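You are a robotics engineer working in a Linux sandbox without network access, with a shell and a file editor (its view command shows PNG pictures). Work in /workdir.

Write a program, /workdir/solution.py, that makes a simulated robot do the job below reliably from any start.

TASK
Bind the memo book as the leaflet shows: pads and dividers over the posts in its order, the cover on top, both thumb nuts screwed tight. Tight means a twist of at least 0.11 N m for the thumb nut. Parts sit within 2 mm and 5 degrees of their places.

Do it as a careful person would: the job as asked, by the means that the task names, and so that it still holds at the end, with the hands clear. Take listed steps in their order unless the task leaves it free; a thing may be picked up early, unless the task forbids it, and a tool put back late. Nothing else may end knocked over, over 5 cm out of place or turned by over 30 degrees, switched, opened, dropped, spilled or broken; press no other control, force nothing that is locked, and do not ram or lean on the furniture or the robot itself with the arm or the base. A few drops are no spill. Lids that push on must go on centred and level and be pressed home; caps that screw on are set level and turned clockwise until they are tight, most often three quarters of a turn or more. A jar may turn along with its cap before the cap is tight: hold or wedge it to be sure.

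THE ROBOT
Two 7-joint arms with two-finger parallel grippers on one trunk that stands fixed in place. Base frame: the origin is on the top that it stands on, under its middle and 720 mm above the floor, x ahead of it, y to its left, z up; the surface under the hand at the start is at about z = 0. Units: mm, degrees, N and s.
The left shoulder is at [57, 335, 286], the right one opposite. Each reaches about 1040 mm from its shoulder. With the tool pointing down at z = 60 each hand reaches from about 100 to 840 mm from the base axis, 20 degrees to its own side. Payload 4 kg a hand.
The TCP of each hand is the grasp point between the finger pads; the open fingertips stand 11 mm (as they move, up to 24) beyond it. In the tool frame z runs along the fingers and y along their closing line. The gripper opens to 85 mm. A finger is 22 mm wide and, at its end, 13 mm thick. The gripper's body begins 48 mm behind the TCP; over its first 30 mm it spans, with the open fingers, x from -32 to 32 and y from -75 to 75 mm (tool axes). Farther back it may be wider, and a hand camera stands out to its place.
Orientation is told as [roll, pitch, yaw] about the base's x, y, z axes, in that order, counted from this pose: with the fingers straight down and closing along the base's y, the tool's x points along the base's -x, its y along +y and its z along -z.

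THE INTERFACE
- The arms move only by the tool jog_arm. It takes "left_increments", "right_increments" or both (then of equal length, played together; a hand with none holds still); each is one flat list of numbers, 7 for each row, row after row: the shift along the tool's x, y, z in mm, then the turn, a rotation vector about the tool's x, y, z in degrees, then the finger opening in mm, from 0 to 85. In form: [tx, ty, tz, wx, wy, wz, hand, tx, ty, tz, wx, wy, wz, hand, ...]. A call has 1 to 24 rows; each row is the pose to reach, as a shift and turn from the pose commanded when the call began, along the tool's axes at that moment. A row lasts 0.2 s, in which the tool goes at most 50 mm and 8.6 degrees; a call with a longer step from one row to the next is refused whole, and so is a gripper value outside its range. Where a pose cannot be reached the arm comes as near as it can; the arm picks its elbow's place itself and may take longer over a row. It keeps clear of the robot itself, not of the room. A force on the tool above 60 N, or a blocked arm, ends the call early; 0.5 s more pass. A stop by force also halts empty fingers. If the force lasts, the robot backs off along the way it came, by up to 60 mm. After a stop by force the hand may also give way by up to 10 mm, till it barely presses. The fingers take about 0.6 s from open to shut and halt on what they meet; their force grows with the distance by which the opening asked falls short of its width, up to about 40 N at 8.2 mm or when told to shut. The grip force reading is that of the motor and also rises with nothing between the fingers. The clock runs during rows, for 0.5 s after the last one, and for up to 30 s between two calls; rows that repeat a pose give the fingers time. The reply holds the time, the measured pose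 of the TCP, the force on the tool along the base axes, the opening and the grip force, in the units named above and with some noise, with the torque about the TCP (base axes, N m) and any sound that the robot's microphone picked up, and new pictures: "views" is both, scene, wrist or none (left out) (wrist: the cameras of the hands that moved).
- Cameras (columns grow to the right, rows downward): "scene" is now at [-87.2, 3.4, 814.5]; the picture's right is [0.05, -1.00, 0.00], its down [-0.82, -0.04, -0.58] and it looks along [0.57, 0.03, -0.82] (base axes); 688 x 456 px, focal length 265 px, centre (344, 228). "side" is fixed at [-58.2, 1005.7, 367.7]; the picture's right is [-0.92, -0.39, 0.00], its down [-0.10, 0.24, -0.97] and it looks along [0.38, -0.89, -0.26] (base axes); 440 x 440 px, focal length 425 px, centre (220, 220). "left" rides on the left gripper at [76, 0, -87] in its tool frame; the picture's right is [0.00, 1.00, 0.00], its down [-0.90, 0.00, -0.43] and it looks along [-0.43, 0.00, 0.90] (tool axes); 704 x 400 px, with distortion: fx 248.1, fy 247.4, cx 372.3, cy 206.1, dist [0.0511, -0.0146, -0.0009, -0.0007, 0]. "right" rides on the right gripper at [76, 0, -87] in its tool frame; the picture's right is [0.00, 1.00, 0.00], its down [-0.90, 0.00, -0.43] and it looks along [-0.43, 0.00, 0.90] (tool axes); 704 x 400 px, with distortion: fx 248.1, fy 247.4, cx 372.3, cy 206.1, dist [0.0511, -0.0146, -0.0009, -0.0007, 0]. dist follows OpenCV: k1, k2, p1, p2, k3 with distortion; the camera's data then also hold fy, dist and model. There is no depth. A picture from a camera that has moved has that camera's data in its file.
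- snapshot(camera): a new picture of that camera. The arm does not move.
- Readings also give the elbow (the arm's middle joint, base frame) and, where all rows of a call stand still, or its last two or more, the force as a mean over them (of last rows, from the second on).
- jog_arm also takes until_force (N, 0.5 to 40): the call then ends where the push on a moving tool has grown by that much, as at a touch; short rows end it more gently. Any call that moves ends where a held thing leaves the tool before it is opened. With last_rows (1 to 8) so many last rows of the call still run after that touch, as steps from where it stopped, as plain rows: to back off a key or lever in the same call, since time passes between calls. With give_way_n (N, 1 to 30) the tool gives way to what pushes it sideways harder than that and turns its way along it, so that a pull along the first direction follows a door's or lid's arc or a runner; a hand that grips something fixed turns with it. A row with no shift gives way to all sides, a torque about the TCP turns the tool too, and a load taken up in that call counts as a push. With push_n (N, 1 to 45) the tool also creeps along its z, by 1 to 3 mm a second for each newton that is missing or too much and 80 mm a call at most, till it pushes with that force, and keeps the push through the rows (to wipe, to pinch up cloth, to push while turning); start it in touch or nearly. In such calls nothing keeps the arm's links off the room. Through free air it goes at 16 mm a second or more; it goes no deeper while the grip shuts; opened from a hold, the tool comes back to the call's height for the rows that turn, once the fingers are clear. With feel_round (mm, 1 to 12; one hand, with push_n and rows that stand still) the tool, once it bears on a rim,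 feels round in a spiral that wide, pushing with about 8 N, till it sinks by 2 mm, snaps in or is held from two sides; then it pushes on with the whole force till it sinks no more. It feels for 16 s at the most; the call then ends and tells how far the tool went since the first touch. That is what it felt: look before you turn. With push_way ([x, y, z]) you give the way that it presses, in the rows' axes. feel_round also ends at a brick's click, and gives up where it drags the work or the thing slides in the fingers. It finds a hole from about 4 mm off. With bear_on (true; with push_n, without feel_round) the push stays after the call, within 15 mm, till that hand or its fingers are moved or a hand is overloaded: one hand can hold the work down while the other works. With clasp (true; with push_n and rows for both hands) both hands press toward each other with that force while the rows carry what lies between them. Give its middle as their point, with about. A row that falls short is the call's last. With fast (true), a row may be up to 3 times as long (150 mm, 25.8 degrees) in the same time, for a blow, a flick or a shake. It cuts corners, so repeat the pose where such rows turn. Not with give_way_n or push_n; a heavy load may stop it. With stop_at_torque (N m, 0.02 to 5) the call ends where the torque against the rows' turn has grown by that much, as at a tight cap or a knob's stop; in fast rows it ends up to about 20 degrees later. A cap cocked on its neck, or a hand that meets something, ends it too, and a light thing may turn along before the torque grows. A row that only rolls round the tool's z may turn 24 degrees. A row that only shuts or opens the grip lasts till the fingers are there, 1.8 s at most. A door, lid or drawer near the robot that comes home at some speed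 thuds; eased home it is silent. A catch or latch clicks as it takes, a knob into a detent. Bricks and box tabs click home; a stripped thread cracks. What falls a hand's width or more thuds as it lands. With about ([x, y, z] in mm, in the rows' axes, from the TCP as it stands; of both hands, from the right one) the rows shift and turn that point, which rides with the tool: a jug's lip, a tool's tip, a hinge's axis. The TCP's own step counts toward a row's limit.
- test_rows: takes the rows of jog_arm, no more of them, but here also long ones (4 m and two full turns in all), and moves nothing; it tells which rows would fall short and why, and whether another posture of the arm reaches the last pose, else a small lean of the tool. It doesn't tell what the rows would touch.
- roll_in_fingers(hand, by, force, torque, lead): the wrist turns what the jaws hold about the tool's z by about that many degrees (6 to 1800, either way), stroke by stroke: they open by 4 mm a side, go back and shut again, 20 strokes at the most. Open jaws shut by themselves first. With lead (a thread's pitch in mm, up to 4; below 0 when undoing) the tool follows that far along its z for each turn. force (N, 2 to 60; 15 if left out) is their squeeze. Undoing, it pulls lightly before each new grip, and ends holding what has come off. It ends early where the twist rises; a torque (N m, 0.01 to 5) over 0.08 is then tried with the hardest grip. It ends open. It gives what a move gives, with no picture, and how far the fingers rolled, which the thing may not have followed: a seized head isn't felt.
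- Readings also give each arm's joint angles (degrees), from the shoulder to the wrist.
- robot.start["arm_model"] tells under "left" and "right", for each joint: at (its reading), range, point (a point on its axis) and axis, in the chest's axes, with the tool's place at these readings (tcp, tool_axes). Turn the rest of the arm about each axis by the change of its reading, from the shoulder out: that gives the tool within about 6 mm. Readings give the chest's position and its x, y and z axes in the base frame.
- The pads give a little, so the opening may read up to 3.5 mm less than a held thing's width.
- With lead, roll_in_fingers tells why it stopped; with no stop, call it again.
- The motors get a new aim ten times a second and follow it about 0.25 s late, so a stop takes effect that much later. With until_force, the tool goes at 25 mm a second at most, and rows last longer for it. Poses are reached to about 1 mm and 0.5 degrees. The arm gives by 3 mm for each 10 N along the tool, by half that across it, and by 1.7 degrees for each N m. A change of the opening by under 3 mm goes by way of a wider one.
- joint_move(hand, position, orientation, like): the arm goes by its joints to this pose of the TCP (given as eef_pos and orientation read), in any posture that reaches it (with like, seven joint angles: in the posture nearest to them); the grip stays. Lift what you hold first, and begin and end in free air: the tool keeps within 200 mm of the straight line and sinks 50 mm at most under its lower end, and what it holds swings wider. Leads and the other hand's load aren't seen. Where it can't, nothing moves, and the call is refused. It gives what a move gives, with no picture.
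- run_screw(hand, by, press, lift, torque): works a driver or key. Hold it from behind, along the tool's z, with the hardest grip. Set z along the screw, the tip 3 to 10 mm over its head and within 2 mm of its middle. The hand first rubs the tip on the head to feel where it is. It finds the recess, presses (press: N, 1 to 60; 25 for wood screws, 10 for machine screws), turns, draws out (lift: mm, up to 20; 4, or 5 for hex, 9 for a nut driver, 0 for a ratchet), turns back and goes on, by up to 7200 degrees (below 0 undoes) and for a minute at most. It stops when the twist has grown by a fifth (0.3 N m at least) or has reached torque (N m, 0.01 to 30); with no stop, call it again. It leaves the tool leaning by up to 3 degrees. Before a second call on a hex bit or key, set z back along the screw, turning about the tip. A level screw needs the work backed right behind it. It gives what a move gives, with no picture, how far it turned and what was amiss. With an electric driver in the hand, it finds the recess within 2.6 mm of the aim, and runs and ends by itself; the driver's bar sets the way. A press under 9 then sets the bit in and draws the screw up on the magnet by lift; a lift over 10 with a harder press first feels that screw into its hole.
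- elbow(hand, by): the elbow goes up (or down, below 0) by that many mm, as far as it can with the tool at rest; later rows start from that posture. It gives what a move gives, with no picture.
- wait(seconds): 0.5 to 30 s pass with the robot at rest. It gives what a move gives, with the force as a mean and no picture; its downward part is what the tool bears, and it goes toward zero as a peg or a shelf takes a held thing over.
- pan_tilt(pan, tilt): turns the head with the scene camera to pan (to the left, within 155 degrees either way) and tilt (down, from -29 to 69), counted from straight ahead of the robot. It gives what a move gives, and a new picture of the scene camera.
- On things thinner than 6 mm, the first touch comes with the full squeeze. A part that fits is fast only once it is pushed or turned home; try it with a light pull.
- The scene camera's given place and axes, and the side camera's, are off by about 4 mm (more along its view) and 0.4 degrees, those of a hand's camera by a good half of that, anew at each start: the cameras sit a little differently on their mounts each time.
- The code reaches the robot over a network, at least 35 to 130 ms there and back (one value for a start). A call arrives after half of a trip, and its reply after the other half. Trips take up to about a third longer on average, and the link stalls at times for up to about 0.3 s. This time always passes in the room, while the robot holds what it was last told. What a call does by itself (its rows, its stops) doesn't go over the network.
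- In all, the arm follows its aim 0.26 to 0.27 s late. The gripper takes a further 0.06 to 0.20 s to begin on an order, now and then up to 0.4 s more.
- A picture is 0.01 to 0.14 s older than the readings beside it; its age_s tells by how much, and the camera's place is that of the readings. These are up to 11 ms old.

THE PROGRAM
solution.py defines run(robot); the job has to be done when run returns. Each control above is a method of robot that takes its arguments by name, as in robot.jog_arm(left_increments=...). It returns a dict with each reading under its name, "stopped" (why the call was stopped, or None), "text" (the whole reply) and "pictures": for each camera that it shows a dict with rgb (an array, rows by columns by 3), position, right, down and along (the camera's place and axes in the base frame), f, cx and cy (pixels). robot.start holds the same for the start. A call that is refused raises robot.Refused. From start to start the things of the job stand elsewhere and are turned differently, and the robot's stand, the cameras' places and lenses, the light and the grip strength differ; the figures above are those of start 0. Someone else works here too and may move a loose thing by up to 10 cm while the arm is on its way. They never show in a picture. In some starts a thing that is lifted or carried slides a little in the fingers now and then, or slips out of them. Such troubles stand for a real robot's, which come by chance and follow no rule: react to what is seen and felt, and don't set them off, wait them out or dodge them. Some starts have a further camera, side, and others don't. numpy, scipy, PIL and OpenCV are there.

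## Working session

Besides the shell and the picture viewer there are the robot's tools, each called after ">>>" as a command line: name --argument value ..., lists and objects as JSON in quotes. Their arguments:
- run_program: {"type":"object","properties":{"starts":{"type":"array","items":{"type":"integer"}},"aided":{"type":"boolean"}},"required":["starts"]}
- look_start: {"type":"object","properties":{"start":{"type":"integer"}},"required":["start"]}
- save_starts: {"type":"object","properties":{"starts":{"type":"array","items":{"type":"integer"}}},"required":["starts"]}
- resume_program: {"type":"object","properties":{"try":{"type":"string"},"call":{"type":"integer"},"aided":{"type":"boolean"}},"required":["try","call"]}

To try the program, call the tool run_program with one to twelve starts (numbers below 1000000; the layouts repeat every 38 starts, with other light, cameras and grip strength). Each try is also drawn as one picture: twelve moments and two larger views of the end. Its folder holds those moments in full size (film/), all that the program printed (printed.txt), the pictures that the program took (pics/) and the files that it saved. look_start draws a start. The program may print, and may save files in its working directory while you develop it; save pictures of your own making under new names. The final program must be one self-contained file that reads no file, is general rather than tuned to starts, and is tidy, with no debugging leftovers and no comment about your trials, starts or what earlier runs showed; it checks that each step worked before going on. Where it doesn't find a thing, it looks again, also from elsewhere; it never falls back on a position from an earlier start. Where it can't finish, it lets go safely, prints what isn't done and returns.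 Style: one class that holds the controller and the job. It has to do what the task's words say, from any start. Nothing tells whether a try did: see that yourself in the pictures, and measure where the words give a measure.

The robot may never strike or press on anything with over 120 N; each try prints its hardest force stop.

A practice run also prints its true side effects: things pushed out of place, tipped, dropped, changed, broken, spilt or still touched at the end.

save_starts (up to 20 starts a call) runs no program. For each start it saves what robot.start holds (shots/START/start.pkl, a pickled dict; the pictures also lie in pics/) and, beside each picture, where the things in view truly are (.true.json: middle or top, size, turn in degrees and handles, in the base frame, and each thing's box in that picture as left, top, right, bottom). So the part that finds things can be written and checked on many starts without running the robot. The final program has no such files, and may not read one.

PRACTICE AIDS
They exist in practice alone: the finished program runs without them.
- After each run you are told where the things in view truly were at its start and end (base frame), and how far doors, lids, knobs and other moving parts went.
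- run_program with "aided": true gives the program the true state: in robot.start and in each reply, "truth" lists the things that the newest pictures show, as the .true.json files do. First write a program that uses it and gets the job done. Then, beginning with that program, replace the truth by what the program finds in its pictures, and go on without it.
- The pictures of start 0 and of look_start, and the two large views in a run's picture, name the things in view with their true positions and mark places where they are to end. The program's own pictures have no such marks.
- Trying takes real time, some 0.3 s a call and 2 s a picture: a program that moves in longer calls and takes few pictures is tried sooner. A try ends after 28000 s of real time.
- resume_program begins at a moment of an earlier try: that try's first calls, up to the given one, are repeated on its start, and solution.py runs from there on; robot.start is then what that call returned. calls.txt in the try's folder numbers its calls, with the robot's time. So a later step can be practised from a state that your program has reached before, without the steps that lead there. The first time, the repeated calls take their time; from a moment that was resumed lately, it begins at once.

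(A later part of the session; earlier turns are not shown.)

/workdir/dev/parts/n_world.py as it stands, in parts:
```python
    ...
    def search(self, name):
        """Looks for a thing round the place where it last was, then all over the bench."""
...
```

```bash
cd /workdir; for s in 312 283 292 84; do echo "== $s"; grep -E "LAID|GOT|=take_in|still_there|=pick -> False|!|search" runs/036_start$s/log.txt | awk 'NR>1' | sed -E 's/=take_in [0-9]items \[[^]]*\] [0-9]+ -> None/TI/; s/(pink|orange|yellow|teal|green|purple|blue|cover)\([^)]*\)s[0-9.]+ err\[[^]]*\]y-?[0-9]+t-?[0-9]+ ?//g' | cut -c1-170; done | head -260
```

```text
== 312
 137.2   TI nut(237.0,-241.9,7.8 y-0 t0.0)s0.91 err[-0.   0.1 -0.2]y0t0 missing ['green'] nuts2
 153.1   TI nut(237.4,-241.7,7.5 y-0 t0.0)s0.90 err[ 0.4  0.3 -0.5]y0t0 missing ['green'] nuts2
 163.5   TI missing ['green'] nuts2
 172.7   TI missing ['green'] nuts2
 182.9   TI nut(236.9,-242.2,7.5 y-0 t0.0)s0.77 err[-0.1 -0.2 -0.5]y0t0 missing ['green'] nuts2
 202.1   TI nut(236.0,-241.4,7.3 y-0 t0.0)s0.91 err[-1.   0.6 -0.7]y0t0 nut(337.1,38.9,7.6 y-0 t0.0)s0.84 err[-0.9 -0.1 -0.4]y0t0
 216.2  TI nut(236.7,-241.7,7.2 y-0 t0.0)s0.79 err[-0.3  0.3 -0.8]y0t0 missing [] nuts1
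 224.4   =still_there nut(236.6,-241.6,7.4 y0 t0.0) s0.79 view -> True  err[-0.4  0.4 -0.6]y0t0
 253.2  LAID {'name': 'thumb nut', 'centre': [254.0, 40.0, 10.0], 'size': [21.0, 21.0, 15.0], 'yaw': -57.0, 'tilt': 90, 'foot_top_z': [-3.0, 23.0]}
 258.5  TI nut(253.9,39.5,10.5 y29 t90.0)s0.83 err[-0.1 -0.5  0.5]y0t-0 nut(337.1,38.4,7.6 y0 t0.0)s0.79 err[-0.9 -0.6 -0.4]y0t0
 269.0   =still_there nut(253.8,39.5,10.5 y34 t90.0) s0.83 view -> True  err[-0.2 -0.5  0.5]y0t-0
 284.6  GOT 0 ends 91
 308.6  TI nut(337.1,38.6,7.6 y-0 t0.0)s0.86 err[-0.9 -0.4 -0.4]y0t0 nut(271.5,19.5,10.6 y124 t90.0)s0.75 err[ 0.5 -0.5 -0.4]y0t-0
 318.4   =still_there nut(271.3,19.5,10.9 y125 t90.0) s0.75 view -> True  err[ 0.3 -0.5 -0.1]y0t-0
 334.7  GOT 1 p60 91
 350.6  TI nut(337.1,38.5,7.4 y-0 t0.0)s0.85 err[-0.9 -0.5 -0.6]y0t0 nut(265.9,6.2,10.5 y-37 t90.0)s0.78 err[-0.1  0.2 -0.5]y0t-0
 362.6   =still_there nut(266.0,6.1,10.2 y-39 t90.0) s0.78 view -> True  err[-0.   0.1 -0.8]y0t-0
 378.0  GOT 2 p50 90
 398.2  TI nut(269.1,23.5,7.2 y-0 t0.0)s0.90 err[ 0.1  0.5 -0.8]y0t0 nut(337.7,38.5,7.2 y-0 t0.0)s0.89 err[-0.3 -0.5 -0.8]y0t0
 404.8   =still_there nut(269.1,23.6,6.8 y-0 t0.0) s0.90 view -> True  err[ 0.1  0.6 -1.2]y0t0
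 419.3   ! jog_arm stopped in row 9 (right hand): the held thing left the tool; the commanded pose is now the measured one  
 419.3  =pick -> False 
 423.1  TI nut(278.1,26.0,7.5 y0 t0.0)s0.93 err[ 0.1  0.  -0.5]y0t0 nut(337.5,38.6,7.4 y0 t0.0)s0.90 err[-0.5 -0.4 -0.6]y0t0
 429.4   =still_there nut(337.4,38.7,7.1 y0 t0.0) s0.90 view -> True  err[-0.6 -0.3 -0.9]y0t0
 444.2  =pick -> False 
 447.8  TI nut(278.4,25.9,7.6 y-0 t0.0)s0.93 err[ 0.4 -0.1 -0.4]y0t0 nut(366.7,-30.3,7.3 y0 t0.0)s0.82 err[-0.3 -0.3 -0.7]y0t0
 455.8   =still_there nut(278.3,26.0,7.4 y0 t0.0) s0.93 view -> True  err[ 0.3  0.  -0.6]y0t0
 471.3  GOT 5 p-0 0
 486.5  TI nut(270.5,21.4,7.0 y-0 t0.0)s0.91 err[ 0.5  0.4 -1. ]y0t0 nut(366.2,-30.2,6.8 y0 t0.0)s0.85 err[-0.8 -0.2 -1.2]y0t0
 492.7   =still_there nut(270.5,21.5,6.8 y-0 t0.0) s0.91 view -> True  err[ 0.5  0.5 -1.2]y0t0
 516.3   ! jog_arm stopped in row 7 (right hand): the held thing left the tool; the commanded pose is now the measured one  
 516.3  LAID {'name': 'thumb nut', 'centre': [347.0, -240.0, 8.0], 'size': [21.0, 21.0, 15.0], 'yaw': -164.0, 'tilt': 0, 'foot_top_z': [0.0, 15.0]}
 523.8  TI nut(366.6,-30.1,7.1 y0 t0.0)s0.76 err[-0.4 -0.1 -0.9]y0t0 missing [] nuts1
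 529.2   =still_there nut(368.9,-31.9,7.2 y-0 t0.0) s0.76 view -> True  err[ 1.9 -1.9 -0.8]y0t0
 543.5  GOT 0 p-0 0
 558.4  TI nut(350.0,0.3,7.2 y0 t0.0)s0.70 err[ 0.   0.3 -0.8]y0t0 missing [] nuts1
 574.4  TI nut(350.6,0.1,7.3 y-0 t0.0)s0.79 err[ 0.6  0.1 -0.7]y0t0 missing [] nuts1
 585.2   =still_there nut(350.4,0.1,7.0 y-0 t0.0) s0.79 view -> True  err[ 0.4  0.1 -1. ]y0t0
 620.8  LAID {'name': 'thumb nut', 'centre': [288.0, 41.0, 11.0], 'size': [21.0, 21.0, 15.0], 'yaw': 108.0, 'tilt': 90, 'foot_top_z': [-4.0, 25.0]}
 628.8  TI nut(287.0,40.7,10.6 y18 t90.0)s0.77 err[-1.  -0.3 -0.4]y0t-0 missing [] nuts1
 640.1   =still_there nut(287.1,40.7,10.7 y18 t90.0) s0.77 view -> True  err[-0.9 -0.3 -0.3]y0t-0
 656.2  GOT 0 ends 89
 687.9  TI nut(247.7,21.5,10.5 y-131 t90.0)s0.85 err[-0.3  0.5 -0.5]y0t-0 missing [] nuts1
 697.5   =still_there nut(247.7,21.3,10.7 y-132 t90.0) s0.85 view -> True  err[-0.3  0.3 -0.3]y0t-0
 713.2  GOT 1 p60 96
 730.5  TI nut(230.6,1.6,7.4 y0 t0.0)s0.84 err[-0.4 -0.4 -0.6]y0t0 missing [] nuts1
 737.2   =still_there nut(230.7,1.4,7.3 y0 t0.0) s0.84 view -> True  err[-0.3 -0.6 -0.7]y0t0
 752.7  GOT 2 p0 0
 767.2  TI nut(230.6,-1.0,7.4 y-0 t0.0)s0.86 err[-0.4  0.  -0.6]y0t0 missing [] nuts1
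 774.3   =still_there nut(230.6,-1.0,7.1 y-0 t0.0) s0.86 view -> True  err[-0.4  0.  -0.9]y0t0
 802.2  LAID {'name': 'thumb nut', 'centre': [226.0, -7.0, 11.0], 'size': [21.0, 21.0, 15.0], 'yaw': -62.0, 'tilt': 90, 'foot_top_z': [-3.0, 24.0]}
 807.5  TI nut(225.2,-7.3,10.5 y30 t90.0)s0.91 err[-0.8 -0.3 -0.5]y0t-0 missing [] nuts1
 819.6   =still_there nut(225.4,-7.5,10.6 y29 t90.0) s0.91 view -> True  err[-0.6 -0.5 -0.4]y0t-0
 835.7  GOT 0 p50 90
 856.6  TI nut(312.5,20.4,7.2 y0 t0.0)s0.87 err[ 0.5 -0.6 -0.8]y0t0 missing [] nuts1
 863.5   =still_there nut(312.3,20.3,6.8 y-0 t0.0) s0.87 view -> True  err[ 0.3 -0.7 -1.2]y0t0
 878.9  GOT 1 p0 0
== 283
 129.7  TI nut(192.4,-311.3,7.4 y-0 t0.0)s0.92 err[ 0.4 -0.3 -0.6]y0t0 nut(345.6,-420.8,7.7 y-0 t0.0)s0.76 err[-0.4  1.2 -0.3]y0t0
 135.5   =still_there nut(192.3,-311.3,7.3 y-0 t0.0) s0.92 view -> True  err[ 0.3 -0.3 -0.7]y0t0
 166.2  LAID {'name': 'thumb nut', 'centre': [275.0, -177.0, 10.0], 'size': [21.0, 21.0, 15.0], 'yaw': 107.0, 'tilt': 90, 'foot_top_z': [-3.0, 23.0]}
 175.7  TI nut(274.3,-177.2,10.6 y17 t90.0)s0.81 err[-0.7 -0.2  0.6]y0t-0
 182.9   =still_there nut(274.3,-177.2,10.6 y18 t90.0) s0.81 view -> True  err[-0.7 -0.2  0.6]y0t-0
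 198.5  GOT 0 ends 90
 227.4  TI nut(271.4,-160.8,10.1 y111 t90.0)s0.84 err[ 0.4 -0.8  0.1]y0t-0
 235.1   =still_there nut(271.3,-160.7,10.2 y111 t90.0) s0.84 view -> True  err[ 0.3 -0.7  0.2]y0t-0
 250.6  GOT 1 p50 90
 277.7  TI nut(271.6,-159.3,7.0 y-0 t0.0)s0.84 err[ 0.6 -0.3 -1. ]y0t0
 285.2   =still_there nut(271.5,-159.4,6.6 y-0 t0.0) s0.84 view -> True  err[ 0.5 -0.4 -1.4]y0t0
 301.1  GOT 2 p-0 0
 316.6  TI nut(311.7,-180.7,6.8 y0 t0.0)s0.88 err[-0.3  0.3 -1.2]y0t0
 326.3   =still_there nut(311.7,-180.8,6.6 y0 t0.0) s0.88 view -> True  err[-0.3  0.2 -1.4]y0t0
 346.2   ! jog_arm stopped in row 13 (left hand): the held thing left the tool; the commanded pose is now the measured one  
 346.2  LAID {'name': 'thumb nut', 'centre': [370.0, -340.0, 8.0], 'size': [21.0, 21.0, 15.0], 'yaw': -135.0, 'tilt': 0, 'foot_top_z': [0.0, 15.0]}
 356.9  TI nut(346.0,-421.5,7.5 y0 t0.0)s0.91 err[-0.   0.5 -0.5]y0t0 nut(370.1,-340.1,7.6 y-0 t0.0)s0.87 err[ 0.1 -0.1 -0.4]y0t0
 364.4   =still_there nut(345.9,-421.6,7.3 y0 t0.0) s0.91 view -> True  err[-0.1  0.4 -0.7]y0t0
 380.6  GOT 0 p0 0
 398.5  TI nut(289.9,-120.5,6.8 y0 t0.0)s0.87 err[-0.1 -0.5 -1.2]y0t0
 406.9   =still_there nut(289.8,-120.4,6.7 y0 t0.0) s0.87 view -> True  err[-0.2 -0.4 -1.3]y0t0
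 439.3  LAID {'name': 'thumb nut', 'centre': [141.0, -465.0, 11.0], 'size': [21.0, 21.0, 15.0], 'yaw': -54.0, 'tilt': 90, 'foot_top_z': [-1.0, 22.0]}
 449.1  TI nut(141.2,-464.4,10.2 y-143 t90.0)s0.91 err[ 0.2  0.6 -0.8]y0t-0
 462.6  TI nut(141.3,-464.7,10.3 y37 t90.0)s0.80 err[ 0.3  0.3 -0.7]y0t-0
 462.6  =pick -> False 
 477.6  TI nut(141.4,-464.5,10.4 y-143 t90.0)s0.91 err[ 0.4  0.5 -0.6]y0t-0
 485.6  TI nut(141.4,-464.4,10.5 y-142 t90.0)s0.92 err[ 0.4  0.6 -0.5]y0t-0
 485.6  =pick -> False 
 494.5  TI nut(141.5,-464.6,10.6 y-143 t90.0)s0.91 err[ 0.5  0.4 -0.4]y0t-0
 503.2  TI nut(141.5,-464.5,10.8 y-145 t90.0)s0.90 err[ 0.5  0.5 -0.2]y0t-0
 503.2  =pick -> False 
 511.3  TI nut(141.5,-464.5,10.8 y-143 t90.0)s0.88 err[ 0.5  0.5 -0.2]y0t-0
 518.2  TI nut(141.6,-464.4,10.8 y-142 t90.0)s0.81 err[ 0.6  0.6 -0.2]y0t-0
 518.2  =pick -> False 
 528.4  TI nut(141.3,-464.3,10.4 y-141 t90.0)s0.90 err[ 0.3  0.7 -0.6]y0t-0
 538.2  TI nut(141.5,-464.6,11.0 y-141 t90.0)s0.88 err[ 0.5  0.4 -0. ]y0t-0
 538.2  =pick -> False 
 548.6  TI nut(141.5,-464.4,10.8 y-143 t90.0)s0.91 err[ 0.5  0.6 -0.2]y0t-0
 562.5  TI nut(141.2,-464.3,10.5 y37 t90.0)s0.92 err[ 0.2  0.7 -0.5]y0t-0
 562.5  =pick -> False 
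 572.8  TI nut(141.4,-464.3,10.3 y-145 t90.0)s0.90 err[ 0.4  0.7 -0.7]y0t-0
 582.9  TI nut(141.5,-464.7,10.7 y-144 t90.0)s0.89 err[ 0.5  0.3 -0.3]y0t-0
 582.9  =pick -> False 
 592.0  TI nut(141.5,-464.5,10.8 y-144 t90.0)s0.89 err[ 0.5  0.5 -0.2]y0t-0
 601.0  TI nut(141.6,-464.5,10.5 y-145 t90.0)s0.88 err[ 0.6  0.5 -0.5]y0t-0
 601.0  =pick -> False 
 611.4  TI nut(141.1,-464.5,10.4 y-141 t90.0)s0.92 err[ 0.1  0.5 -0.6]y0t-0
 627.7   =still_there nut(141.5,-464.6,10.8 y-142 t90.0) s0.92 view -> True  err[ 0.5  0.4 -0.2]y0t-0
 654.0  LAID {'name': 'thumb nut', 'centre': [273.0, -512.0, 11.0], 'size': [21.0, 21.0, 15.0], 'yaw': -45.0, 'tilt': 90, 'foot_top_z': [0.0, 21.0]}
 669.8  TI nut(273.1,-511.9,10.7 y-135 t90.0)s0.94 err[ 0.1  0.1 -0.3]y0t-0
 679.5   =still_there nut(273.1,-511.9,10.7 y-135 t90.0) s0.94 view -> True  err[ 0.1  0.1 -0.3]y0t-0
 695.2  GOT 0 p60 90
 723.8  TI nut(333.4,-458.8,7.3 y-0 t0.0)s0.85 err[ 0.4 -0.8 -0.7]y0t0 nut(369.6,-340.7,7.6 y0 t0.0)s0.85 err[-0.4 -0.7 -0.4]y0t0
 731.7   =still_there nut(333.4,-458.6,7.1 y-0 t0.0) s0.85 view -> True  err[ 0.4 -0.6 -0.9]y0t0
 748.2  GOT 1 p0 0
== 292
 118.5  TI nut(200.2,-366.4,7.5 y-0 t0.0)s0.91 err[ 0.2 -0.4 -0.5]y0t0 nut(302.5,-337.1,7.1 y0 t0.0)s0.82 err[-0.5 -1.1 -0.9]y0t0
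 124.9   =still_there nut(200.2,-366.4,7.4 y-0 t0.0) s0.91 view -> True  err[ 0.2 -0.4 -0.6]y0t0
 140.0   ! jog_arm stopped in row 1 (right hand): the held thing left the tool; the commanded pose is now the measured one  
 140.0  =pick -> False 
 145.1  TI nut(302.8,-336.9,7.8 y0 t0.0)s0.89 err[-0.2 -0.9 -0.2]y0t0 nut(198.7,-360.9,7.6 y0 t0.0)s0.81 err[-0.3  0.1 -0.4]y0t0
 151.1   =still_there nut(303.0,-336.8,8.1 y-0 t0.0) s0.89 view -> True  err[ 0.  -0.8  0.1]y0t0
 180.3  LAID {'name': 'thumb nut', 'centre': [208.0, -134.0, 10.0], 'size': [21.0, 21.0, 15.0], 'yaw': -131.0, 'tilt': 90, 'foot_top_z': [-3.0, 23.0]}
 191.6  TI nut(207.5,-133.5,9.8 y141 t90.0)s0.93 err[-0.5  0.5 -0.2]y0t-0
 198.8   =still_there nut(207.4,-133.4,9.5 y140 t90.0) s0.93 view -> True  err[-0.6  0.6 -0.5]y0t-0
 215.8  GOT 0 ends 90
 238.1  TI nut(190.3,-179.4,10.5 y-73 t90.0)s0.87 err[0.3 0.6 0.5]y0t-0
 256.7   =still_there nut(190.2,-179.5,10.3 y-70 t90.0) s0.87 view -> True  err[0.2 0.5 0.3]y0t-0
 272.7  GOT 1 p70 90
 303.8   ! joint_move left
 313.7  TI nut(189.7,-196.9,6.9 y0 t0.0)s0.58 err[-0.3  0.1 -1.1]y0t0
 329.2  TI nut(198.8,-359.8,7.5 y0 t0.0)s0.88 err[-0.2  1.2 -0.5]y0t0 nut(190.0,-196.8,7.1 y-0 t0.0)s0.80 err[ 0.   0.2 -0.9]y0t0
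 336.9   =still_there nut(189.9,-197.0,6.6 y-0 t0.0) s0.80 view -> True  err[-0.1  0.  -1.4]y0t0
 352.6  GOT 2 p0 0
 367.9  TI nut(199.0,-360.7,7.6 y0 t0.0)s0.85 err[ 0.   0.3 -0.4]y0t0 nut(188.7,-200.0,7.1 y0 t0.0)s0.85 err[-0.3 -0.  -0.9]y0t0
 375.7   =still_there nut(188.8,-200.1,6.9 y0 t0.0) s0.85 view -> True  err[-0.2 -0.1 -1.1]y0t0
 407.3  LAID {'name': 'thumb nut', 'centre': [298.0, -427.0, 11.0], 'size': [21.0, 21.0, 15.0], 'yaw': 159.0, 'tilt': 90, 'foot_top_z': [-4.0, 25.0]}
 435.8  TI nut(298.2,-426.9,11.0 y69 t90.0)s0.87 err[0.2 0.1 0. ]y0t-0 nut(198.8,-359.9,7.4 y0 t0.0)s0.59 err[-0.2  1.1 -0.6]y0t0
 448.4   =still_there nut(298.2,-427.0,10.8 y69 t90.0) s0.87 view -> True  err[ 0.2  0.  -0.2]y0t-0
 464.1  GOT 0 p49 90
 483.2  TI nut(199.2,-360.7,7.8 y-0 t0.0)s0.91 err[ 0.2  0.3 -0.2]y0t0 nut(349.0,-360.8,7.0 y-0 t0.0)s0.68 err[ 0.  -0.8 -1. ]y0t0
 495.7  TI nut(349.2,-360.1,7.1 y-0 t0.0)s0.83 err[ 0.2 -0.1 -0.9]y0t0 nut(199.9,-359.9,7.5 y0 t0.0)s0.57 err[ 0.9  1.1 -0.5]y0t0
 505.4   =still_there nut(349.3,-360.3,6.8 y-0 t0.0) s0.83 view -> True  err[ 0.3 -0.3 -1.2]y0t0
 521.3   ! jog_arm stopped in row 4 (right hand): the held thing left the tool; the commanded pose is now the measured one  
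 521.3  =pick -> False 
 531.3  TI nut(198.6,-360.7,7.1 y-0 t0.0)s0.93 err[-0.4  0.3 -0.9]y0t0 nut(344.8,-363.8,6.9 y-0 t0.0)s0.84 err[-0.2  0.2 -1.1]y0t0
 539.8   =still_there nut(198.7,-360.9,6.9 y-0 t0.0) s0.93 view -> True  err[-0.3  0.1 -1.1]y0t0
 555.8  GOT 2 p-15 0
 571.6  TI nut(345.0,-363.3,6.9 y-0 t0.0)s0.92 err[ 0.   0.7 -1.1]y0t0 nut(188.8,-239.8,7.1 y-0 t0.0)s0.88 err[-0.2  0.2 -0.9]y0t0
 578.4   =still_there nut(188.8,-240.1,6.7 y-0 t0.0) s0.88 view -> True  err[-0.2 -0.1 -1.3]y0t0
 594.2  GOT 3 p0 1
 610.0  TI nut(344.8,-363.0,7.1 y0 t0.0)s0.93 err[-0.2  1.  -0.9]y0t0 nut(189.7,-239.2,7.3 y-0 t0.0)s0.77 err[-0.3  0.8 -0.7]y0t0
 618.5   =still_there nut(189.7,-239.4,7.0 y-0 t0.0) s0.77 view -> True  err[-0.3  0.6 -1. ]y0t0
 649.4  LAID {'name': 'thumb nut', 'centre': [185.0, -325.0, 10.0], 'size': [21.0, 21.0, 15.0], 'yaw': 162.0, 'tilt': 90, 'foot_top_z': [-3.0, 23.0]}
 660.1  TI nut(185.5,-325.7,10.0 y73 t90.0)s0.87 err[ 0.5 -0.7  0. ]y0t-0
 675.2  TI nut(344.8,-363.6,7.6 y0 t0.0)s0.85 err[-0.2  0.4 -0.4]y0t0 nut(184.9,-326.0,10.2 y68 t90.0)s0.80 err[-0.1 -1.   0.2]y0t-0
 675.2  =pick -> False 
 692.6  TI nut(185.3,-326.0,10.2 y72 t90.0)s0.86 err[ 0.3 -1.   0.2]y0t-0
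 707.3  TI nut(344.8,-363.8,7.6 y-0 t0.0)s0.84 err[-0.2  0.2 -0.4]y0t0 nut(184.9,-326.2,10.1 y70 t90.0)s0.82 err[-0.1 -1.2  0.1]y0t-0
 707.3  =pick -> False 
 723.3  TI nut(185.3,-325.5,10.3 y73 t90.0)s0.92 err[ 0.3 -0.5  0.3]y0t-0 nut(344.7,-363.3,7.1 y-0 t0.0)s0.89 err[-0.3  0.7 -0.9]y0t0
 740.1  TI nut(342.5,-363.2,10.3 y164 t90.0)s0.88 err[-2.5  0.8  2.3]y0t90 nut(185.3,-326.1,10.3 y73 t90.0)s0.79 err[ 0.3 -1.1  0.3]y0t-0
 740.1  =pick -> False 
 749.4  TI nut(342.3,-363.0,10.4 y-17 t90.0)s0.88 err[-2.7  1.   2.4]y0t90 nut(185.3,-326.1,10.1 y70 t90.0)s0.82 err[ 0.3 -1.1  0.1]y0t-0
 758.2  TI nut(344.9,-364.0,7.7 y0 t0.0)s0.85 err[-0.1 -0.  -0.3]y0t0 nut(185.2,-326.1,10.1 y71 t90.0)s0.79 err[ 0.2 -1.1  0.1]y0t-0
 758.2  =pick -> False 
 773.0  TI nut(184.9,-326.7,10.1 y72 t90.0)s0.91 err[-0.1 -1.7  0.1]y0t-0
 783.1  TI nut(184.9,-326.0,9.4 y73 t90.0)s0.87 err[-0.1 -1.  -0.6]y0t-0
 783.1  =pick -> False 
 798.5  TI nut(344.9,-363.6,7.6 y-0 t0.0)s0.82 err[-0.1  0.4 -0.4]y0t0 nut(185.1,-325.9,10.0 y70 t90.0)s0.82 err[ 0.1 -0.9 -0. ]y0t-0
 807.6  TI nut(185.0,-326.1,10.2 y70 t90.0)s0.79 err[ 0.  -1.1  0.2]y0t-0 nut(344.9,-363.9,7.6 y0 t0.0)s0.77 err[-0.1  0.1 -0.4]y0t0
 807.6  =pick -> False 
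 820.7  TI nut(185.1,-326.1,9.9 y72 t90.0)s0.89 err[ 0.1 -1.1 -0.1]y0t-0
 835.4  TI nut(184.9,-326.0,9.9 y69 t90.0)s0.83 err[-0.1 -1.  -0.1]y0t-0 nut(342.6,-364.4,10.3 y14 t90.0)s0.74 err[-2.4 -0.4  2.3]y0t90
 835.4  =pick -> False 
 849.5  TI nut(185.3,-326.1,9.8 y73 t90.0)s0.89 err[ 0.3 -1.1 -0.2]y0t-0
 857.9  TI nut(185.7,-326.0,10.4 y73 t90.0)s0.88 err[ 0.7 -1.   0.4]y0t-0
 857.9  =pick -> False 
 873.1  TI nut(185.3,-326.0,10.1 y70 t90.0)s0.82 err[ 0.3 -1.   0.1]y0t-0 nut(344.9,-363.8,7.6 y-0 t0.0)s0.79 err[-0.1  0.2 -0.4]y0t0
 879.4   =still_there nut(185.3,-325.9,9.8 y70 t90.0) s0.82 view -> True  err[ 0.3 -0.9 -0.2]y0t-0
 905.5  LAID {'name': 'thumb nut', 'centre': [152.0, -254.0, 11.0], 'size': [21.0, 21.0, 15.0], 'yaw': 158.0, 'tilt': 90, 'foot_top_z': [-2.0, 23.0]}
 914.4  TI nut(152.1,-254.1,10.5 y68 t90.0)s0.82 err[ 0.1 -0.1 -0.5]y0t-0
 923.4   =still_there nut(152.0,-254.1,10.1 y67 t90.0) s0.82 view -> True  err[-0.  -0.1 -0.9]y0t-0
 937.5  =pick -> False 
 940.5  ! jog_arm stopped in row 1 (left hand): the held thing left the tool; the commanded pose is now the measured one  
 948.2  TI nut(345.5,-363.9,7.1 y-0 t0.0)s0.72 err[ 0.5  0.1 -0.9]y0t0 missing [] nuts1
 959.3   =still_there nut(345.4,-364.2,6.6 y-0 t0.0) s0.72 view -> True  err[ 0.4 -0.2 -1.4]y0t0
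 975.2  GOT 1 p0 1
== 84
 123.1  TI nut(237.2,-242.0,7.3 y0 t0.0)s0.93 err[ 0.2  0.  -0.7]y0t0 missing [] nuts1
 128.7   =still_there nut(237.3,-242.0,7.4 y0 t0.0) s0.93 view -> True  err[ 0.3  0.  -0.6]y0t0
 158.1  LAID {'name': 'thumb nut', 'centre': [185.0, -139.0, 11.0], 'size': [21.0, 21.0, 15.0], 'yaw': -168.0, 'tilt': 90, 'foot_top_z': [-4.0, 25.0]}
 170.2  TI nut(185.2,-139.1,10.8 y101 t90.0)s0.86 err[ 0.2 -0.1 -0.2]y0t-0 missing [] nuts1
 178.9   =still_there nut(185.2,-139.1,10.8 y101 t90.0) s0.86 view -> True  err[ 0.2 -0.1 -0.2]y0t-0
 194.2  GOT 0 ends 90
 223.1   ! joint_move right
 229.1  TI nut(211.6,-135.5,10.4 y102 t90.0)s0.93 err[ 0.6 -0.5 -0.6]y0t-0
 244.4   =still_there nut(211.5,-135.2,10.6 y102 t90.0) s0.93 view -> True  err[ 0.5 -0.2 -0.4]y0t-0
 259.2  GOT 1 ends 91
 264.9   ! jog_arm stopped in row 12 (left hand): the held thing left the tool; the commanded pose is now the measured one  
 277.9  TI nut(221.0,-53.8,10.0 y101 t90.0)s0.91 err[ 0.  -0.8 -1. ]y0t-0 nut(334.7,38.0,7.3 y-0 t0.0)s0.57 err[-3.3 -1.  -0.7]y0t0
 286.1   =still_there nut(221.0,-53.7,10.4 y103 t90.0) s0.91 view -> True  err[-0.  -0.7 -0.6]y0t-0
 301.6  GOT 2 p50 90
 320.2  TI nut(337.1,38.5,7.1 y-0 t0.0)s0.84 err[-0.9 -0.5 -0.9]y0t0 nut(249.3,20.0,6.8 y-0 t0.0)s0.75 err[ 1.3  0.  -1.2]y0t0
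 329.2   =still_there nut(248.9,19.7,5.7 y0 t0.0) s0.75 view -> True  err[ 0.9 -0.3 -2.3]y0t0
 344.5  GOT 3 p0 0
 359.0  TI nut(337.3,38.4,7.2 y0 t0.0)s0.87 err[-0.7 -0.6 -0.8]y0t0 nut(250.7,19.5,6.8 y0 t0.0)s0.86 err[ 0.7 -0.5 -1.2]y0t0
 368.3   =still_there nut(250.7,19.3,6.3 y0 t0.0) s0.86 view -> True  err[ 0.7 -0.7 -1.7]y0t0
 396.3  LAID {'name': 'thumb nut', 'centre': [359.0, -290.0, 10.0], 'size': [21.0, 21.0, 15.0], 'yaw': 33.0, 'tilt': 90, 'foot_top_z': [-5.0, 25.0]}
 401.9  TI nut(358.4,-289.9,10.6 y-58 t90.0)s0.81 err[-0.6  0.1  0.6]y0t-0
 413.3   =still_there nut(358.6,-290.0,10.2 y-59 t90.0) s0.81 view -> True  err[-0.4 -0.   0.2]y0t-0
 428.7  GOT 0 p50 90
 459.8   ! joint_move right
 465.9  TI nut(349.5,-239.6,7.3 y-0 t0.0)s0.87 err[ 0.5  0.4 -0.7]y0t0
 478.9   =still_there nut(349.3,-239.8,7.0 y0 t0.0) s0.87 view -> True  err[ 0.3  0.2 -1. ]y0t0
 494.3  GOT 1 p0 0
 509.0  TI nut(350.2,-240.2,6.9 y0 t0.0)s0.90 err[ 0.2 -0.2 -1.1]y0t0
 516.5   =still_there nut(350.1,-240.2,6.9 y0 t0.0) s0.90 view -> True  err[ 0.1 -0.2 -1.1]y0t0
 546.5  LAID {'name': 'thumb nut', 'centre': [204.0, -32.0, 10.0], 'size': [21.0, 21.0, 15.0], 'yaw': -156.0, 'tilt': 90, 'foot_top_z': [-3.0, 23.0]}
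 552.0  TI nut(337.1,38.6,7.7 y-0 t0.0)s0.89 err[-0.9 -0.4 -0.3]y0t0 nut(204.6,-31.9,10.4 y-68 t90.0)s0.87 err[0.6 0.1 0.4]y0t-0
 564.2   =still_there nut(204.7,-32.2,10.1 y-67 t90.0) s0.87 view -> True  err[ 0.7 -0.2  0.1]y0t-0
 580.1  GOT 0 ends 89
 606.2  TI nut(337.2,38.4,7.6 y-0 t0.0)s0.87 err[-0.8 -0.6 -0.4]y0t0 nut(189.5,-59.1,10.4 y-126 t90.0)s0.84 err[ 0.5 -0.1  0.4]y0t-0
 615.7   =still_there nut(189.7,-59.2,10.8 y-127 t90.0) s0.84 view -> True  err[ 0.7 -0.2  0.8]y0t-0
 631.9  GOT 1 p70 90
 648.9  TI nut(337.3,38.3,7.6 y-0 t0.0)s0.87 err[-0.7 -0.7 -0.4]y0t0 nut(190.2,-78.0,7.3 y-0 t0.0)s0.85 err[ 0.2  0.  -0.7]y0t0
 656.4   =still_there nut(190.2,-77.9,7.1 y0 t0.0) s0.85 view -> True  err[ 0.2  0.1 -0.9]y0t0
 671.6  =pick -> False 
 675.9  TI nut(337.9,38.5,7.2 y-0 t0.0)s0.85 err[-0.1 -0.5 -0.8]y0t0 missing [] nuts1
 685.5   =still_there nut(337.7,38.8,6.8 y0 t0.0) s0.85 view -> True  err[-0.3 -0.2 -1.2]y0t0
 701.0  GOT 3 p-0 0
 715.7  TI nut(330.0,20.2,7.1 y-0 t0.0)s0.85 err[ 0.   0.2 -0.9]y0t0 missing [] nuts1
 724.3   =still_there nut(329.9,20.2,6.9 y-0 t0.0) s0.85 view -> True  err[-0.1  0.2 -1.1]y0t0
 751.3  LAID {'name': 'thumb nut', 'centre': [227.0, -43.0, 8.0], 'size': [21.0, 21.0, 15.0], 'yaw': 3.0, 'tilt': 180, 'foot_top_z': [0.0, 15.0]}
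 758.5  TI nut(226.8,-43.6,7.6 y-0 t0.0)s0.83 err[-0.2 -0.6 -0.4]y0t-180 nut(154.3,-134.6,7.6 y-0 t0.0)s0.82 err[ 0.3 -0.6 -0.4]y0t-180
 772.5   =still_there nut(226.6,-43.3,8.2 y-0 t0.0) s0.83 view -> True  err[-0.4 -0.3  0.2]y0t-180
 788.3  GOT 0 p151 180
 810.2  TI nut(303.3,19.3,10.4 y81 t90.0)s0.94 err[-0.7 -0.7  0.4]y0t-0 nut(153.7,-134.9,7.6 y0 t0.0)s0.85 err[-0.3 -0.9 -0.4]y0t-180
 819.2   =still_there nut(303.6,19.3,10.4 y80 t90.0) s0.94 view -> True  err[-0.4 -0.7  0.4]y0t-0
 834.7  GOT 1 p50 90
 850.8  TI nut(310.1,21.0,7.5 y-0 t0.0)s0.88 err[ 0.1 -0.  -0.5]y0t0 nut(153.5,-135.0,7.6 y0 t0.0)s0.88 err[-0.5 -1.  -0.4]y0t-180
 857.4   =still_there nut(310.0,21.0,7.3 y-0 t0.0) s0.88 view -> True  err[ 0.  -0.  -0.7]y0t0
 872.5  GOT 2 p0 0
```

```bash
cd /workdir; awk '$1>190 && $1<265' runs/036_start84/log.txt | cut -c1-230; echo; awk '$1>284 && $1<380' runs/036_start312/log.txt | cut -c1-230
```

```text
 190.5   =set_opening left 6.0 -> True <185.4,-138.8,31.3 y-169 t0> F[ 0.5 -0.5 -0.8] w14.9
 192.8   =creep left <185.4,-138.8,63.3 y-169 t0> 15 0 -> True <184.9,-139.2,63.1 y-169 t0> F[-0.3  0.  -0.1] w14.9
 194.2   =still_held -> True grip[ 0.7 -0.  21. ] p0.0 r-89.7 fit0.62 err[ 1.2 -0.3  1.7]y0t-0
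 194.2  =pick -> True 
 194.2  GOT 0 ends 90
 194.2  =ready_for_book -> False 
 194.2  set_down
 196.6   =still_held -> True grip[ 0.7 -0.  20.9] p0.0 r-89.7 fit0.62 err[ 0.5 -0.3  1.5]y0t-0
 201.1   =creep left <188.9,-139.5,28.2 y-169 t0> 3 11 -> False <189.8,-139.9,33.3 y-169 t0> F[ 0.3 -0.2 -0.4] w14.9
 202.2   =set_opening left 25.9 -> True <189.8,-139.9,33.3 y-169 t0> F[-0.5 -0.1 -0.4] w26.6
 203.6  next move[nut(190.4,-139.8,10.3 y101 t90.0) s0.86 book=True ['r7.0', 'l10.9', 'r11.3', 'l12.9'] grasp[r<187.9,-126.8,26.1 y-79 t40> c7.0 u-16 p50 r0 o41 b11.0]] 1.3s
 211.4  unwind right
 223.1   ! joint_move right
 223.1  =unwind -> None <331.8,-500.0,169.8 y148 t0> F[ 0.2 -0.4 -0.3] w31.2 q[-18.  13.  17. 121.  -5.  46.   6.]
 229.1  =take_in 2items [ 190.4 -139.8   10.3] 160 -> None nut(211.6,-135.5,10.4 y102 t90.0)s0.93 err[ 0.6 -0.5 -0.6]y0t-0
 229.1  next move[nut(211.6,-135.5,10.4 y102 t90.0) s0.93 book=False ['l10.0', 'l10.1', 'r10.7', 'r11.1'] grasp[l<215.5,-134.6,31.1 y-168 t0> c10.0 u-21 p0 r-90 o35 b11.0]] 2.0s
 229.1  pick move[nut(211.6,-135.5,10.4 y102 t90.0) s0.93 book=False ['l10.0', 'l10.1', 'r10.7', 'r11.1'] grasp[l<215.5,-134.6,31.1 y-168 t0> c10.0 u-21 p0 r-90 o35 b11.0]]
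 244.4   =still_there nut(211.5,-135.2,10.6 y102 t90.0) s0.93 view -> True  err[ 0.5 -0.2 -0.4]y0t-0
 253.3   =creep left <215.4,-134.4,31.3 y-168 t0> 3.5 10 -> True <214.5,-134.7,31.2 y-168 t0> F[ 0.2 -0.6  0. ] w35.3
 254.3   =reach_down left <215.4,-134.4,31.3 y-168 t0> 35.0 -> True <215.5,-134.8,31.5 y-167 t0> F[ 0.1 -0.2  0.7] w35.3
 255.5   =set_opening left 6.0 -> True <215.5,-134.7,31.3 y-167 t0> F[-0.6  0.2 -0.1] w15.2
 257.9   =creep left <215.5,-134.7,63.3 y-167 t0> 15 0 -> True <215.5,-135.0,63.2 y-167 t0> F[0.3 0.4 0.2] w15.2
 259.2   =still_held -> True grip[-4.4  0.2 20.4] p0.0 r-89.6 fit0.64 err[-0.  -1.1 -0.5]y0t-1
 259.2  =pick -> True 
 259.2  GOT 1 ends 91
 259.2  =ready_for_book -> False 
 259.2  set_down
 261.9   =still_held -> True grip[-4.5  0.3 20.5] p0.0 r-89.8 fit0.60 err[-0.3 -0.4  0.2]y0t-1
 264.9   ! jog_arm stopped in row 12 (left hand): the held thing left the tool; the commanded pose is now the measured one  
 264.9   =creep left <194.1,-57.2,27.9 y-167 t0> 3 11 -> False <195.3,-57.5,47.1 y-167 t0> F[0.3 0.3 0.6] w6.7

 284.6   =still_held -> True grip[-0.4 -0.5 21.4] p0.0 r-89.8 fit0.67 err[-0.1  0.7 -0.3]y0t-1
 284.6  =pick -> True 
 284.6  GOT 0 ends 91
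 284.6  =ready_for_book -> False 
 284.6  set_down
 289.1   =still_held -> True grip[ 0.  -0.  20.5] p0.0 r-89.8 fit0.69 err[-0.5  0.1  0.7]y0t-1
 294.0   =creep left <271.6,20.1,27.8 y-146 t0> 3 11 -> False <271.8,19.9,30.9 y-146 t0> F[-0.9  0.6  1.3] w14.6
 295.2   =set_opening left 26.1 -> True <271.9,19.9,30.8 y-146 t0> F[ 0.1 -0.7  0.3] w26.4
 296.6  next move[nut(271.7,19.9,10.3 y123 t90.0) s0.83 book=True ['r7.4', 'r10.2', 'l12.5', 'l12.9'] grasp[r<266.0,28.5,28.1 y-57 t30> c7.4 u-18 p60 r-0 o41 b11.0]] 1.3s
 308.6  =take_in 2items [271.7  19.9  10.3] 160 -> None nut(337.1,38.6,7.6 y-0 t0.0)s0.86 err[-0.9 -0.4 -0.4]y0t0 nut(271.5,19.5,10.6 y124 t90.0)s0.75 err[ 0.5 -0.5 -0.4]y0t-0
 308.6  next move[nut(271.5,19.5,10.6 y124 t90.0) s0.75 book=True ['r6.6', 'r10.1', 'l13.0', 'l13.2'] grasp[r<265.7,28.0,28.4 y-56 t30> c6.6 u-18 p60 r-0 o41 b11.0]] 1.3s
 308.6  pick move[nut(271.5,19.5,10.6 y124 t90.0) s0.75 book=True ['r6.6', 'r10.1', 'l13.0', 'l13.2'] grasp[r<265.7,28.0,28.4 y-56 t30> c6.6 u-18 p60 r-0 o41 b11.0]]
 318.4   =still_there nut(271.3,19.5,10.9 y125 t90.0) s0.75 view -> True  err[ 0.3 -0.5 -0.1]y0t-0
 328.5   =creep right <265.4,28.0,28.7 y-55 t30> 3.5 10 -> True <264.1,27.6,28.9 y-55 t30> F[-0.9  0.9 -0.2] w40.0
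 329.5   =reach_down right <265.4,28.0,28.7 y-55 t30> 40.6 -> True <266.4,28.2,28.7 y-55 t30> F[-0.1  0.6 -0.2] w40.0
 330.9   =set_opening right 11.6 -> True <266.3,28.4,28.8 y-55 t30> F[0.1 0.1 0.8] w20.1
 333.3   =creep right <266.3,28.4,60.8 y-55 t30> 15 0 -> True <267.2,29.1,59.8 y-55 t30> F[0.1 1.  0.6] w20.1
 334.7   =still_held -> True grip[ 0.7 -0.2 20.8] p59.9 r0.4 fit0.74 err[ 0.6 -0.9  0.3]y0t-1
 334.7  =pick -> True 
 334.7  GOT 1 p60 91
 334.7  =ready_for_book -> False 
 334.7  set_down
 339.3   =still_held -> True grip[-0.2 -0.1 22.2] p59.7 r0.6 fit0.74 err[-0.4  0.4 -1.6]y0t-2
 341.9   =creep right <259.2,6.6,19.8 y-54 t55> 3 11 -> False <259.7,6.3,52.9 y-54 t55> F[-0.2  0.3 -0.3] w20.1
 343.2   =set_opening right 31.1 -> True <259.6,6.4,52.9 y-54 t55> F[ 0.3  0.1 -1. ] w30.7
 345.4  next move[nut(249.1,21.0,7.5 y0 t0.0) s0.75 book=True ['r0.0', 'r0.1', 'l0.4', 'l0.6'] grasp[r<249.1,21.0,28.1 y-60 t0> c0.0 u0 p0 r0 o41 b11.0]] 0.8s
 350.6  =take_in 2items [249.1  21.    7.5] 160 -> None nut(337.1,38.5,7.4 y-0 t0.0)s0.85 err[-0.9 -0.5 -0.6]y0t0 nut(265.9,6.2,10.5 y-37 t90.0)s0.78 err[-0.1  0.2 -0.5]y0t-0
 350.6  next move[nut(265.9,6.2,10.5 y-37 t90.0) s0.78 book=True ['r6.7', 'l7.1', 'r9.4', 'l13.3'] grasp[r<276.5,-1.8,26.3 y143 t40> c6.7 u-16 p50 r-0 o41 b11.0]] 1.3s
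 350.6  pick move[nut(265.9,6.2,10.5 y-37 t90.0) s0.78 book=True ['r6.7', 'l7.1', 'r9.4', 'l13.3'] grasp[r<276.5,-1.8,26.3 y143 t40> c6.7 u-16 p50 r-0 o41 b11.0]]
 362.6   =still_there nut(266.0,6.1,10.2 y-39 t90.0) s0.78 view -> True  err[-0.   0.1 -0.8]y0t-0
 371.8   =creep right <276.3,-2.2,26.0 y141 t40> 3.5 10 -> True <275.6,-2.4,26.0 y142 t40> F[-0.5  0.3  0.6] w40.4
 372.8   =reach_down right <276.3,-2.2,26.0 y141 t40> 40.6 -> True <275.8,-1.3,25.8 y142 t40> F[0.1 0.6 0. ] w40.4
 374.2   =set_opening right 11.6 -> True <276.8,-1.6,26.1 y141 t40> F[ 1.   0.4 -0.3] w20.8
 376.6   =creep right <276.8,-1.6,58.1 y141 t40> 15 0 -> True <276.5,-1.5,58.4 y141 t40> F[-0.5  0.7  0.3] w20.8
 378.0   =still_held -> True grip[ 0.1  0.  20.7] p49.9 r-0.2 fit0.48 err[-0.2  0.  -1.6]y0t-0
 378.0  =pick -> True 
 378.0  GOT 2 p50 90
 378.0  =ready_for_book -> False 
 378.0  set_down
```

```bash
cd /workdir; cat > dev/t62.py <<'E'
import re,glob,collections
n=collections.Counter()
for f in sorted(glob.glob('/workdir/runs/0[23]*/log.txt')):
    if int(f.split('/')[-2][:3])<24: continue
    lines=open(f).read().split('\n')
    for i,l in enumerate(lines):
        m=re.search(r'=creep (\w+) <([-\d.]+),([-\d.]+),([-\d.]+) y\S+ t(\d+)> ([\d.]+) (\d+) -> (\w+) <([-\d.]+),([-\d.]+),([-\d.]+).*F\[(.*)\] w([\d.]+)',l)
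        if not m: continue
        key=(m[6],m[7]); n[key]+=1
        dz=float(m[11])-float(m[4]); F=[float(x) for x in m[12].split()]
        if m[8]=='False' and key in(('3','11'),('3.5','10'),('3','13'),('3','20'),('3','12')) and dz>{('3','11'):7,('3.5','10'):2.5,('3','13'):11,('3','20'):9,('3','12'):7}[key] and 'left the tool' not in lines[i-1]:
            print(f.split('/')[-2],l.strip()[:150],f'dz{dz:.1f}')
print(n)
E
python dev/t62.py; grep -n -B1 -A1 "^ *1[0-9][0-9] .*34[01]\.\|341\.9" runs/036_start312/calls.txt | cut -c1-400 | head
```

```text
025_start223 305.8    =creep left <438.5,225.6,36.4 y12 t13> 3.5 10 -> False <437.2,225.4,40.3 y12 t14> F[-0.2  0.7  0.4] w69.3 dz3.9
025_start225 1123.8    =creep left <341.5,86.7,21.1 y-119 t49> 3 11 -> False <341.7,87.3,37.7 y-119 t49> F[-0.6 -0.7 -0.2] w20.4 dz16.6
027_start204 223.4   =creep right <484.7,-248.9,27.4 y-180 t0> 3 11 -> False <483.2,-249.7,36.2 y-180 t0> F[-0.5 -0.1  0.5] w14.6 dz8.8
027_start219 231.0   =creep left <482.2,228.1,26.1 y-180 t0> 3 11 -> False <482.1,228.2,38.3 y-180 t0> F[-0.8 -0.3  0.7] w14.7 dz12.2
027_start220 275.3   =creep left <486.2,40.8,28.5 y-180 t0> 3 11 -> False <484.9,39.2,38.7 y-180 t0> F[ 0.1  0.2 -0.7] w15.4 dz10.2
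027_start220 311.2    =creep left <451.9,28.2,28.2 y93 t30> 3.5 10 -> False <452.5,26.7,31.2 y93 t30> F[-0.4  0.5  0.9] w41.0 dz3.0
028_start233 630.2    =creep left <673.2,333.1,22.2 y46 t17> 3.5 10 -> False <663.1,340.8,52.2 y46 t18> F[-2.1  0.7  0.3] w71.3 dz30.0
031_start267 415.9    =creep left <328.2,176.3,21.2 y-148 t0> 3.5 10 -> False <327.6,176.4,24.2 y-148 t0> F[ 0.1 -0.2  1.1] w68.5 dz3.0
032_start297 1069.4    =creep right <289.3,-245.0,22.1 y91 t49> 3 11 -> False <288.9,-244.8,34.3 y91 t49> F[ 0.1 -1.1  0.3] w20.6 dz12.2
033_start285 597.1    =creep right <382.1,-278.7,21.2 y-154 t0> 3.5 10 -> False <382.4,-278.8,24.7 y-154 t0> F[-0.5 -0.8  0.8] w68.7 dz3.5
033_start292 460.9    =creep left <70.3,-128.2,21.2 y159 t0> 3.5 10 -> False <70.2,-128.9,24.3 y159 t0> F[ 0.5 -0.3  0.3] w69.0 dz3.1
033_start293 579.6    =creep left <125.8,-388.1,34.8 y177 t35> 3.5 10 -> False <131.7,-381.5,47.0 y177 t35> F[-0.1  0.9  0.3] w0.0 dz12.2
035_start308 1527.4    =creep left <209.8,-164.0,25.9 y-105 t28> 3.5 10 -> False <211.5,-160.7,37.0 y-105 t28> F[-1.2  0.5  1.5] w40.2 dz11.1
035_start308 1574.4    =creep left <186.5,-159.9,20.0 y0 t55> 3 11 -> False <187.2,-160.3,52.4 y0 t55> F[-0.3 -0.2  0.1] w20.9 dz32.4
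035_start309 1216.5    =creep left <637.1,294.8,27.5 y-135 t17> 3.5 10 -> False <630.0,295.0,50.6 y-135 t17> F[ 0.2 -0.1  0.7] w71.2 dz23.1
035_start309 1251.7    =creep left <673.0,333.2,22.3 y46 t17> 3.5 10 -> False <662.3,341.9,52.8 y46 t17> F[-2.7 -0.3  0.8] w65.1 dz30.5
035_start310 1608.5    =creep left <361.9,285.9,23.1 y-120 t55> 3 11 -> False <361.9,285.3,54.6 y-120 t55> F[-0.4 -0.3  0.1] w21.0 dz31.5
035_start316 1575.1    =creep right <324.2,59.6,21.5 y105 t55> 3 11 -> False <324.4,59.8,43.5 y105 t55> F[-0.5  0.1  1. ] w20.6 dz22.0
035_start316 1611.5    =creep right <324.6,56.1,20.0 y106 t55> 3 11 -> False <324.9,57.2,43.2 y106 t55> F[-0.4  0.5  0.3] w20.3 dz23.2
035_start316 1686.2    =creep right <358.3,71.3,21.2 y135 t55> 3 11 -> False <357.7,71.5,43.9 y135 t55> F[0.2 0.2 0.3] w20.4 dz22.7
035_start317 1586.7    =creep right <265.3,-448.2,58.7 y88 t20> 3.5 10 -> False <265.8,-454.7,76.1 y88 t20> F[-0.5 -0.2  1.5] w68.6 dz17.4
036_start283 260.7   =creep right <277.1,-173.8,22.0 y-69 t50> 3 11 -> False <276.9,-174.2,32.5 y-69 t49> F[0.6 0.6 2.5] w20.8 dz10.5
036_start312 341.9   =creep right <259.2,6.6,19.8 y-54 t55> 3 11 -> False <259.7,6.3,52.9 y-54 t55> F[-0.2  0.3 -0.3] w20.1 dz33.1
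036_start84 748.7   =creep left <223.6,-37.8,23.7 y-40 t55> 3 11 -> False <223.7,-38.6,32.6 y-40 t55> F[-0.1  0.1  2.4] w20.3 dz8.9
036_start84 800.4   =creep left <305.2,3.8,21.3 y-105 t55> 3 11 -> False <305.7,2.0,34.6 y-105 t55> F[ 0.6 -0.9  1.1] w20.3 dz13.3
036_start84 843.2   =creep left <307.1,5.0,21.1 y-100 t49> 3 11 -> False <307.5,5.0,29.6 y-100 t50> F[-0.1 -0.6  0.3] w20.3 dz8.5
Counter({('3.5', '10'): 1075, ('15', '0'): 1008, ('4.5', '20'): 524, ('4.5', '4'): 496, ('3', '11'): 222, ('3', '13'): 118, ('3', '20'): 118, ('3', '12'): 90, ('6', '0'): 30, ('10', '12'): 16})
150-150 339.3 s jog_arm
151:151 341.9 s jog_arm
152-152 343.2 s jog_arm
```

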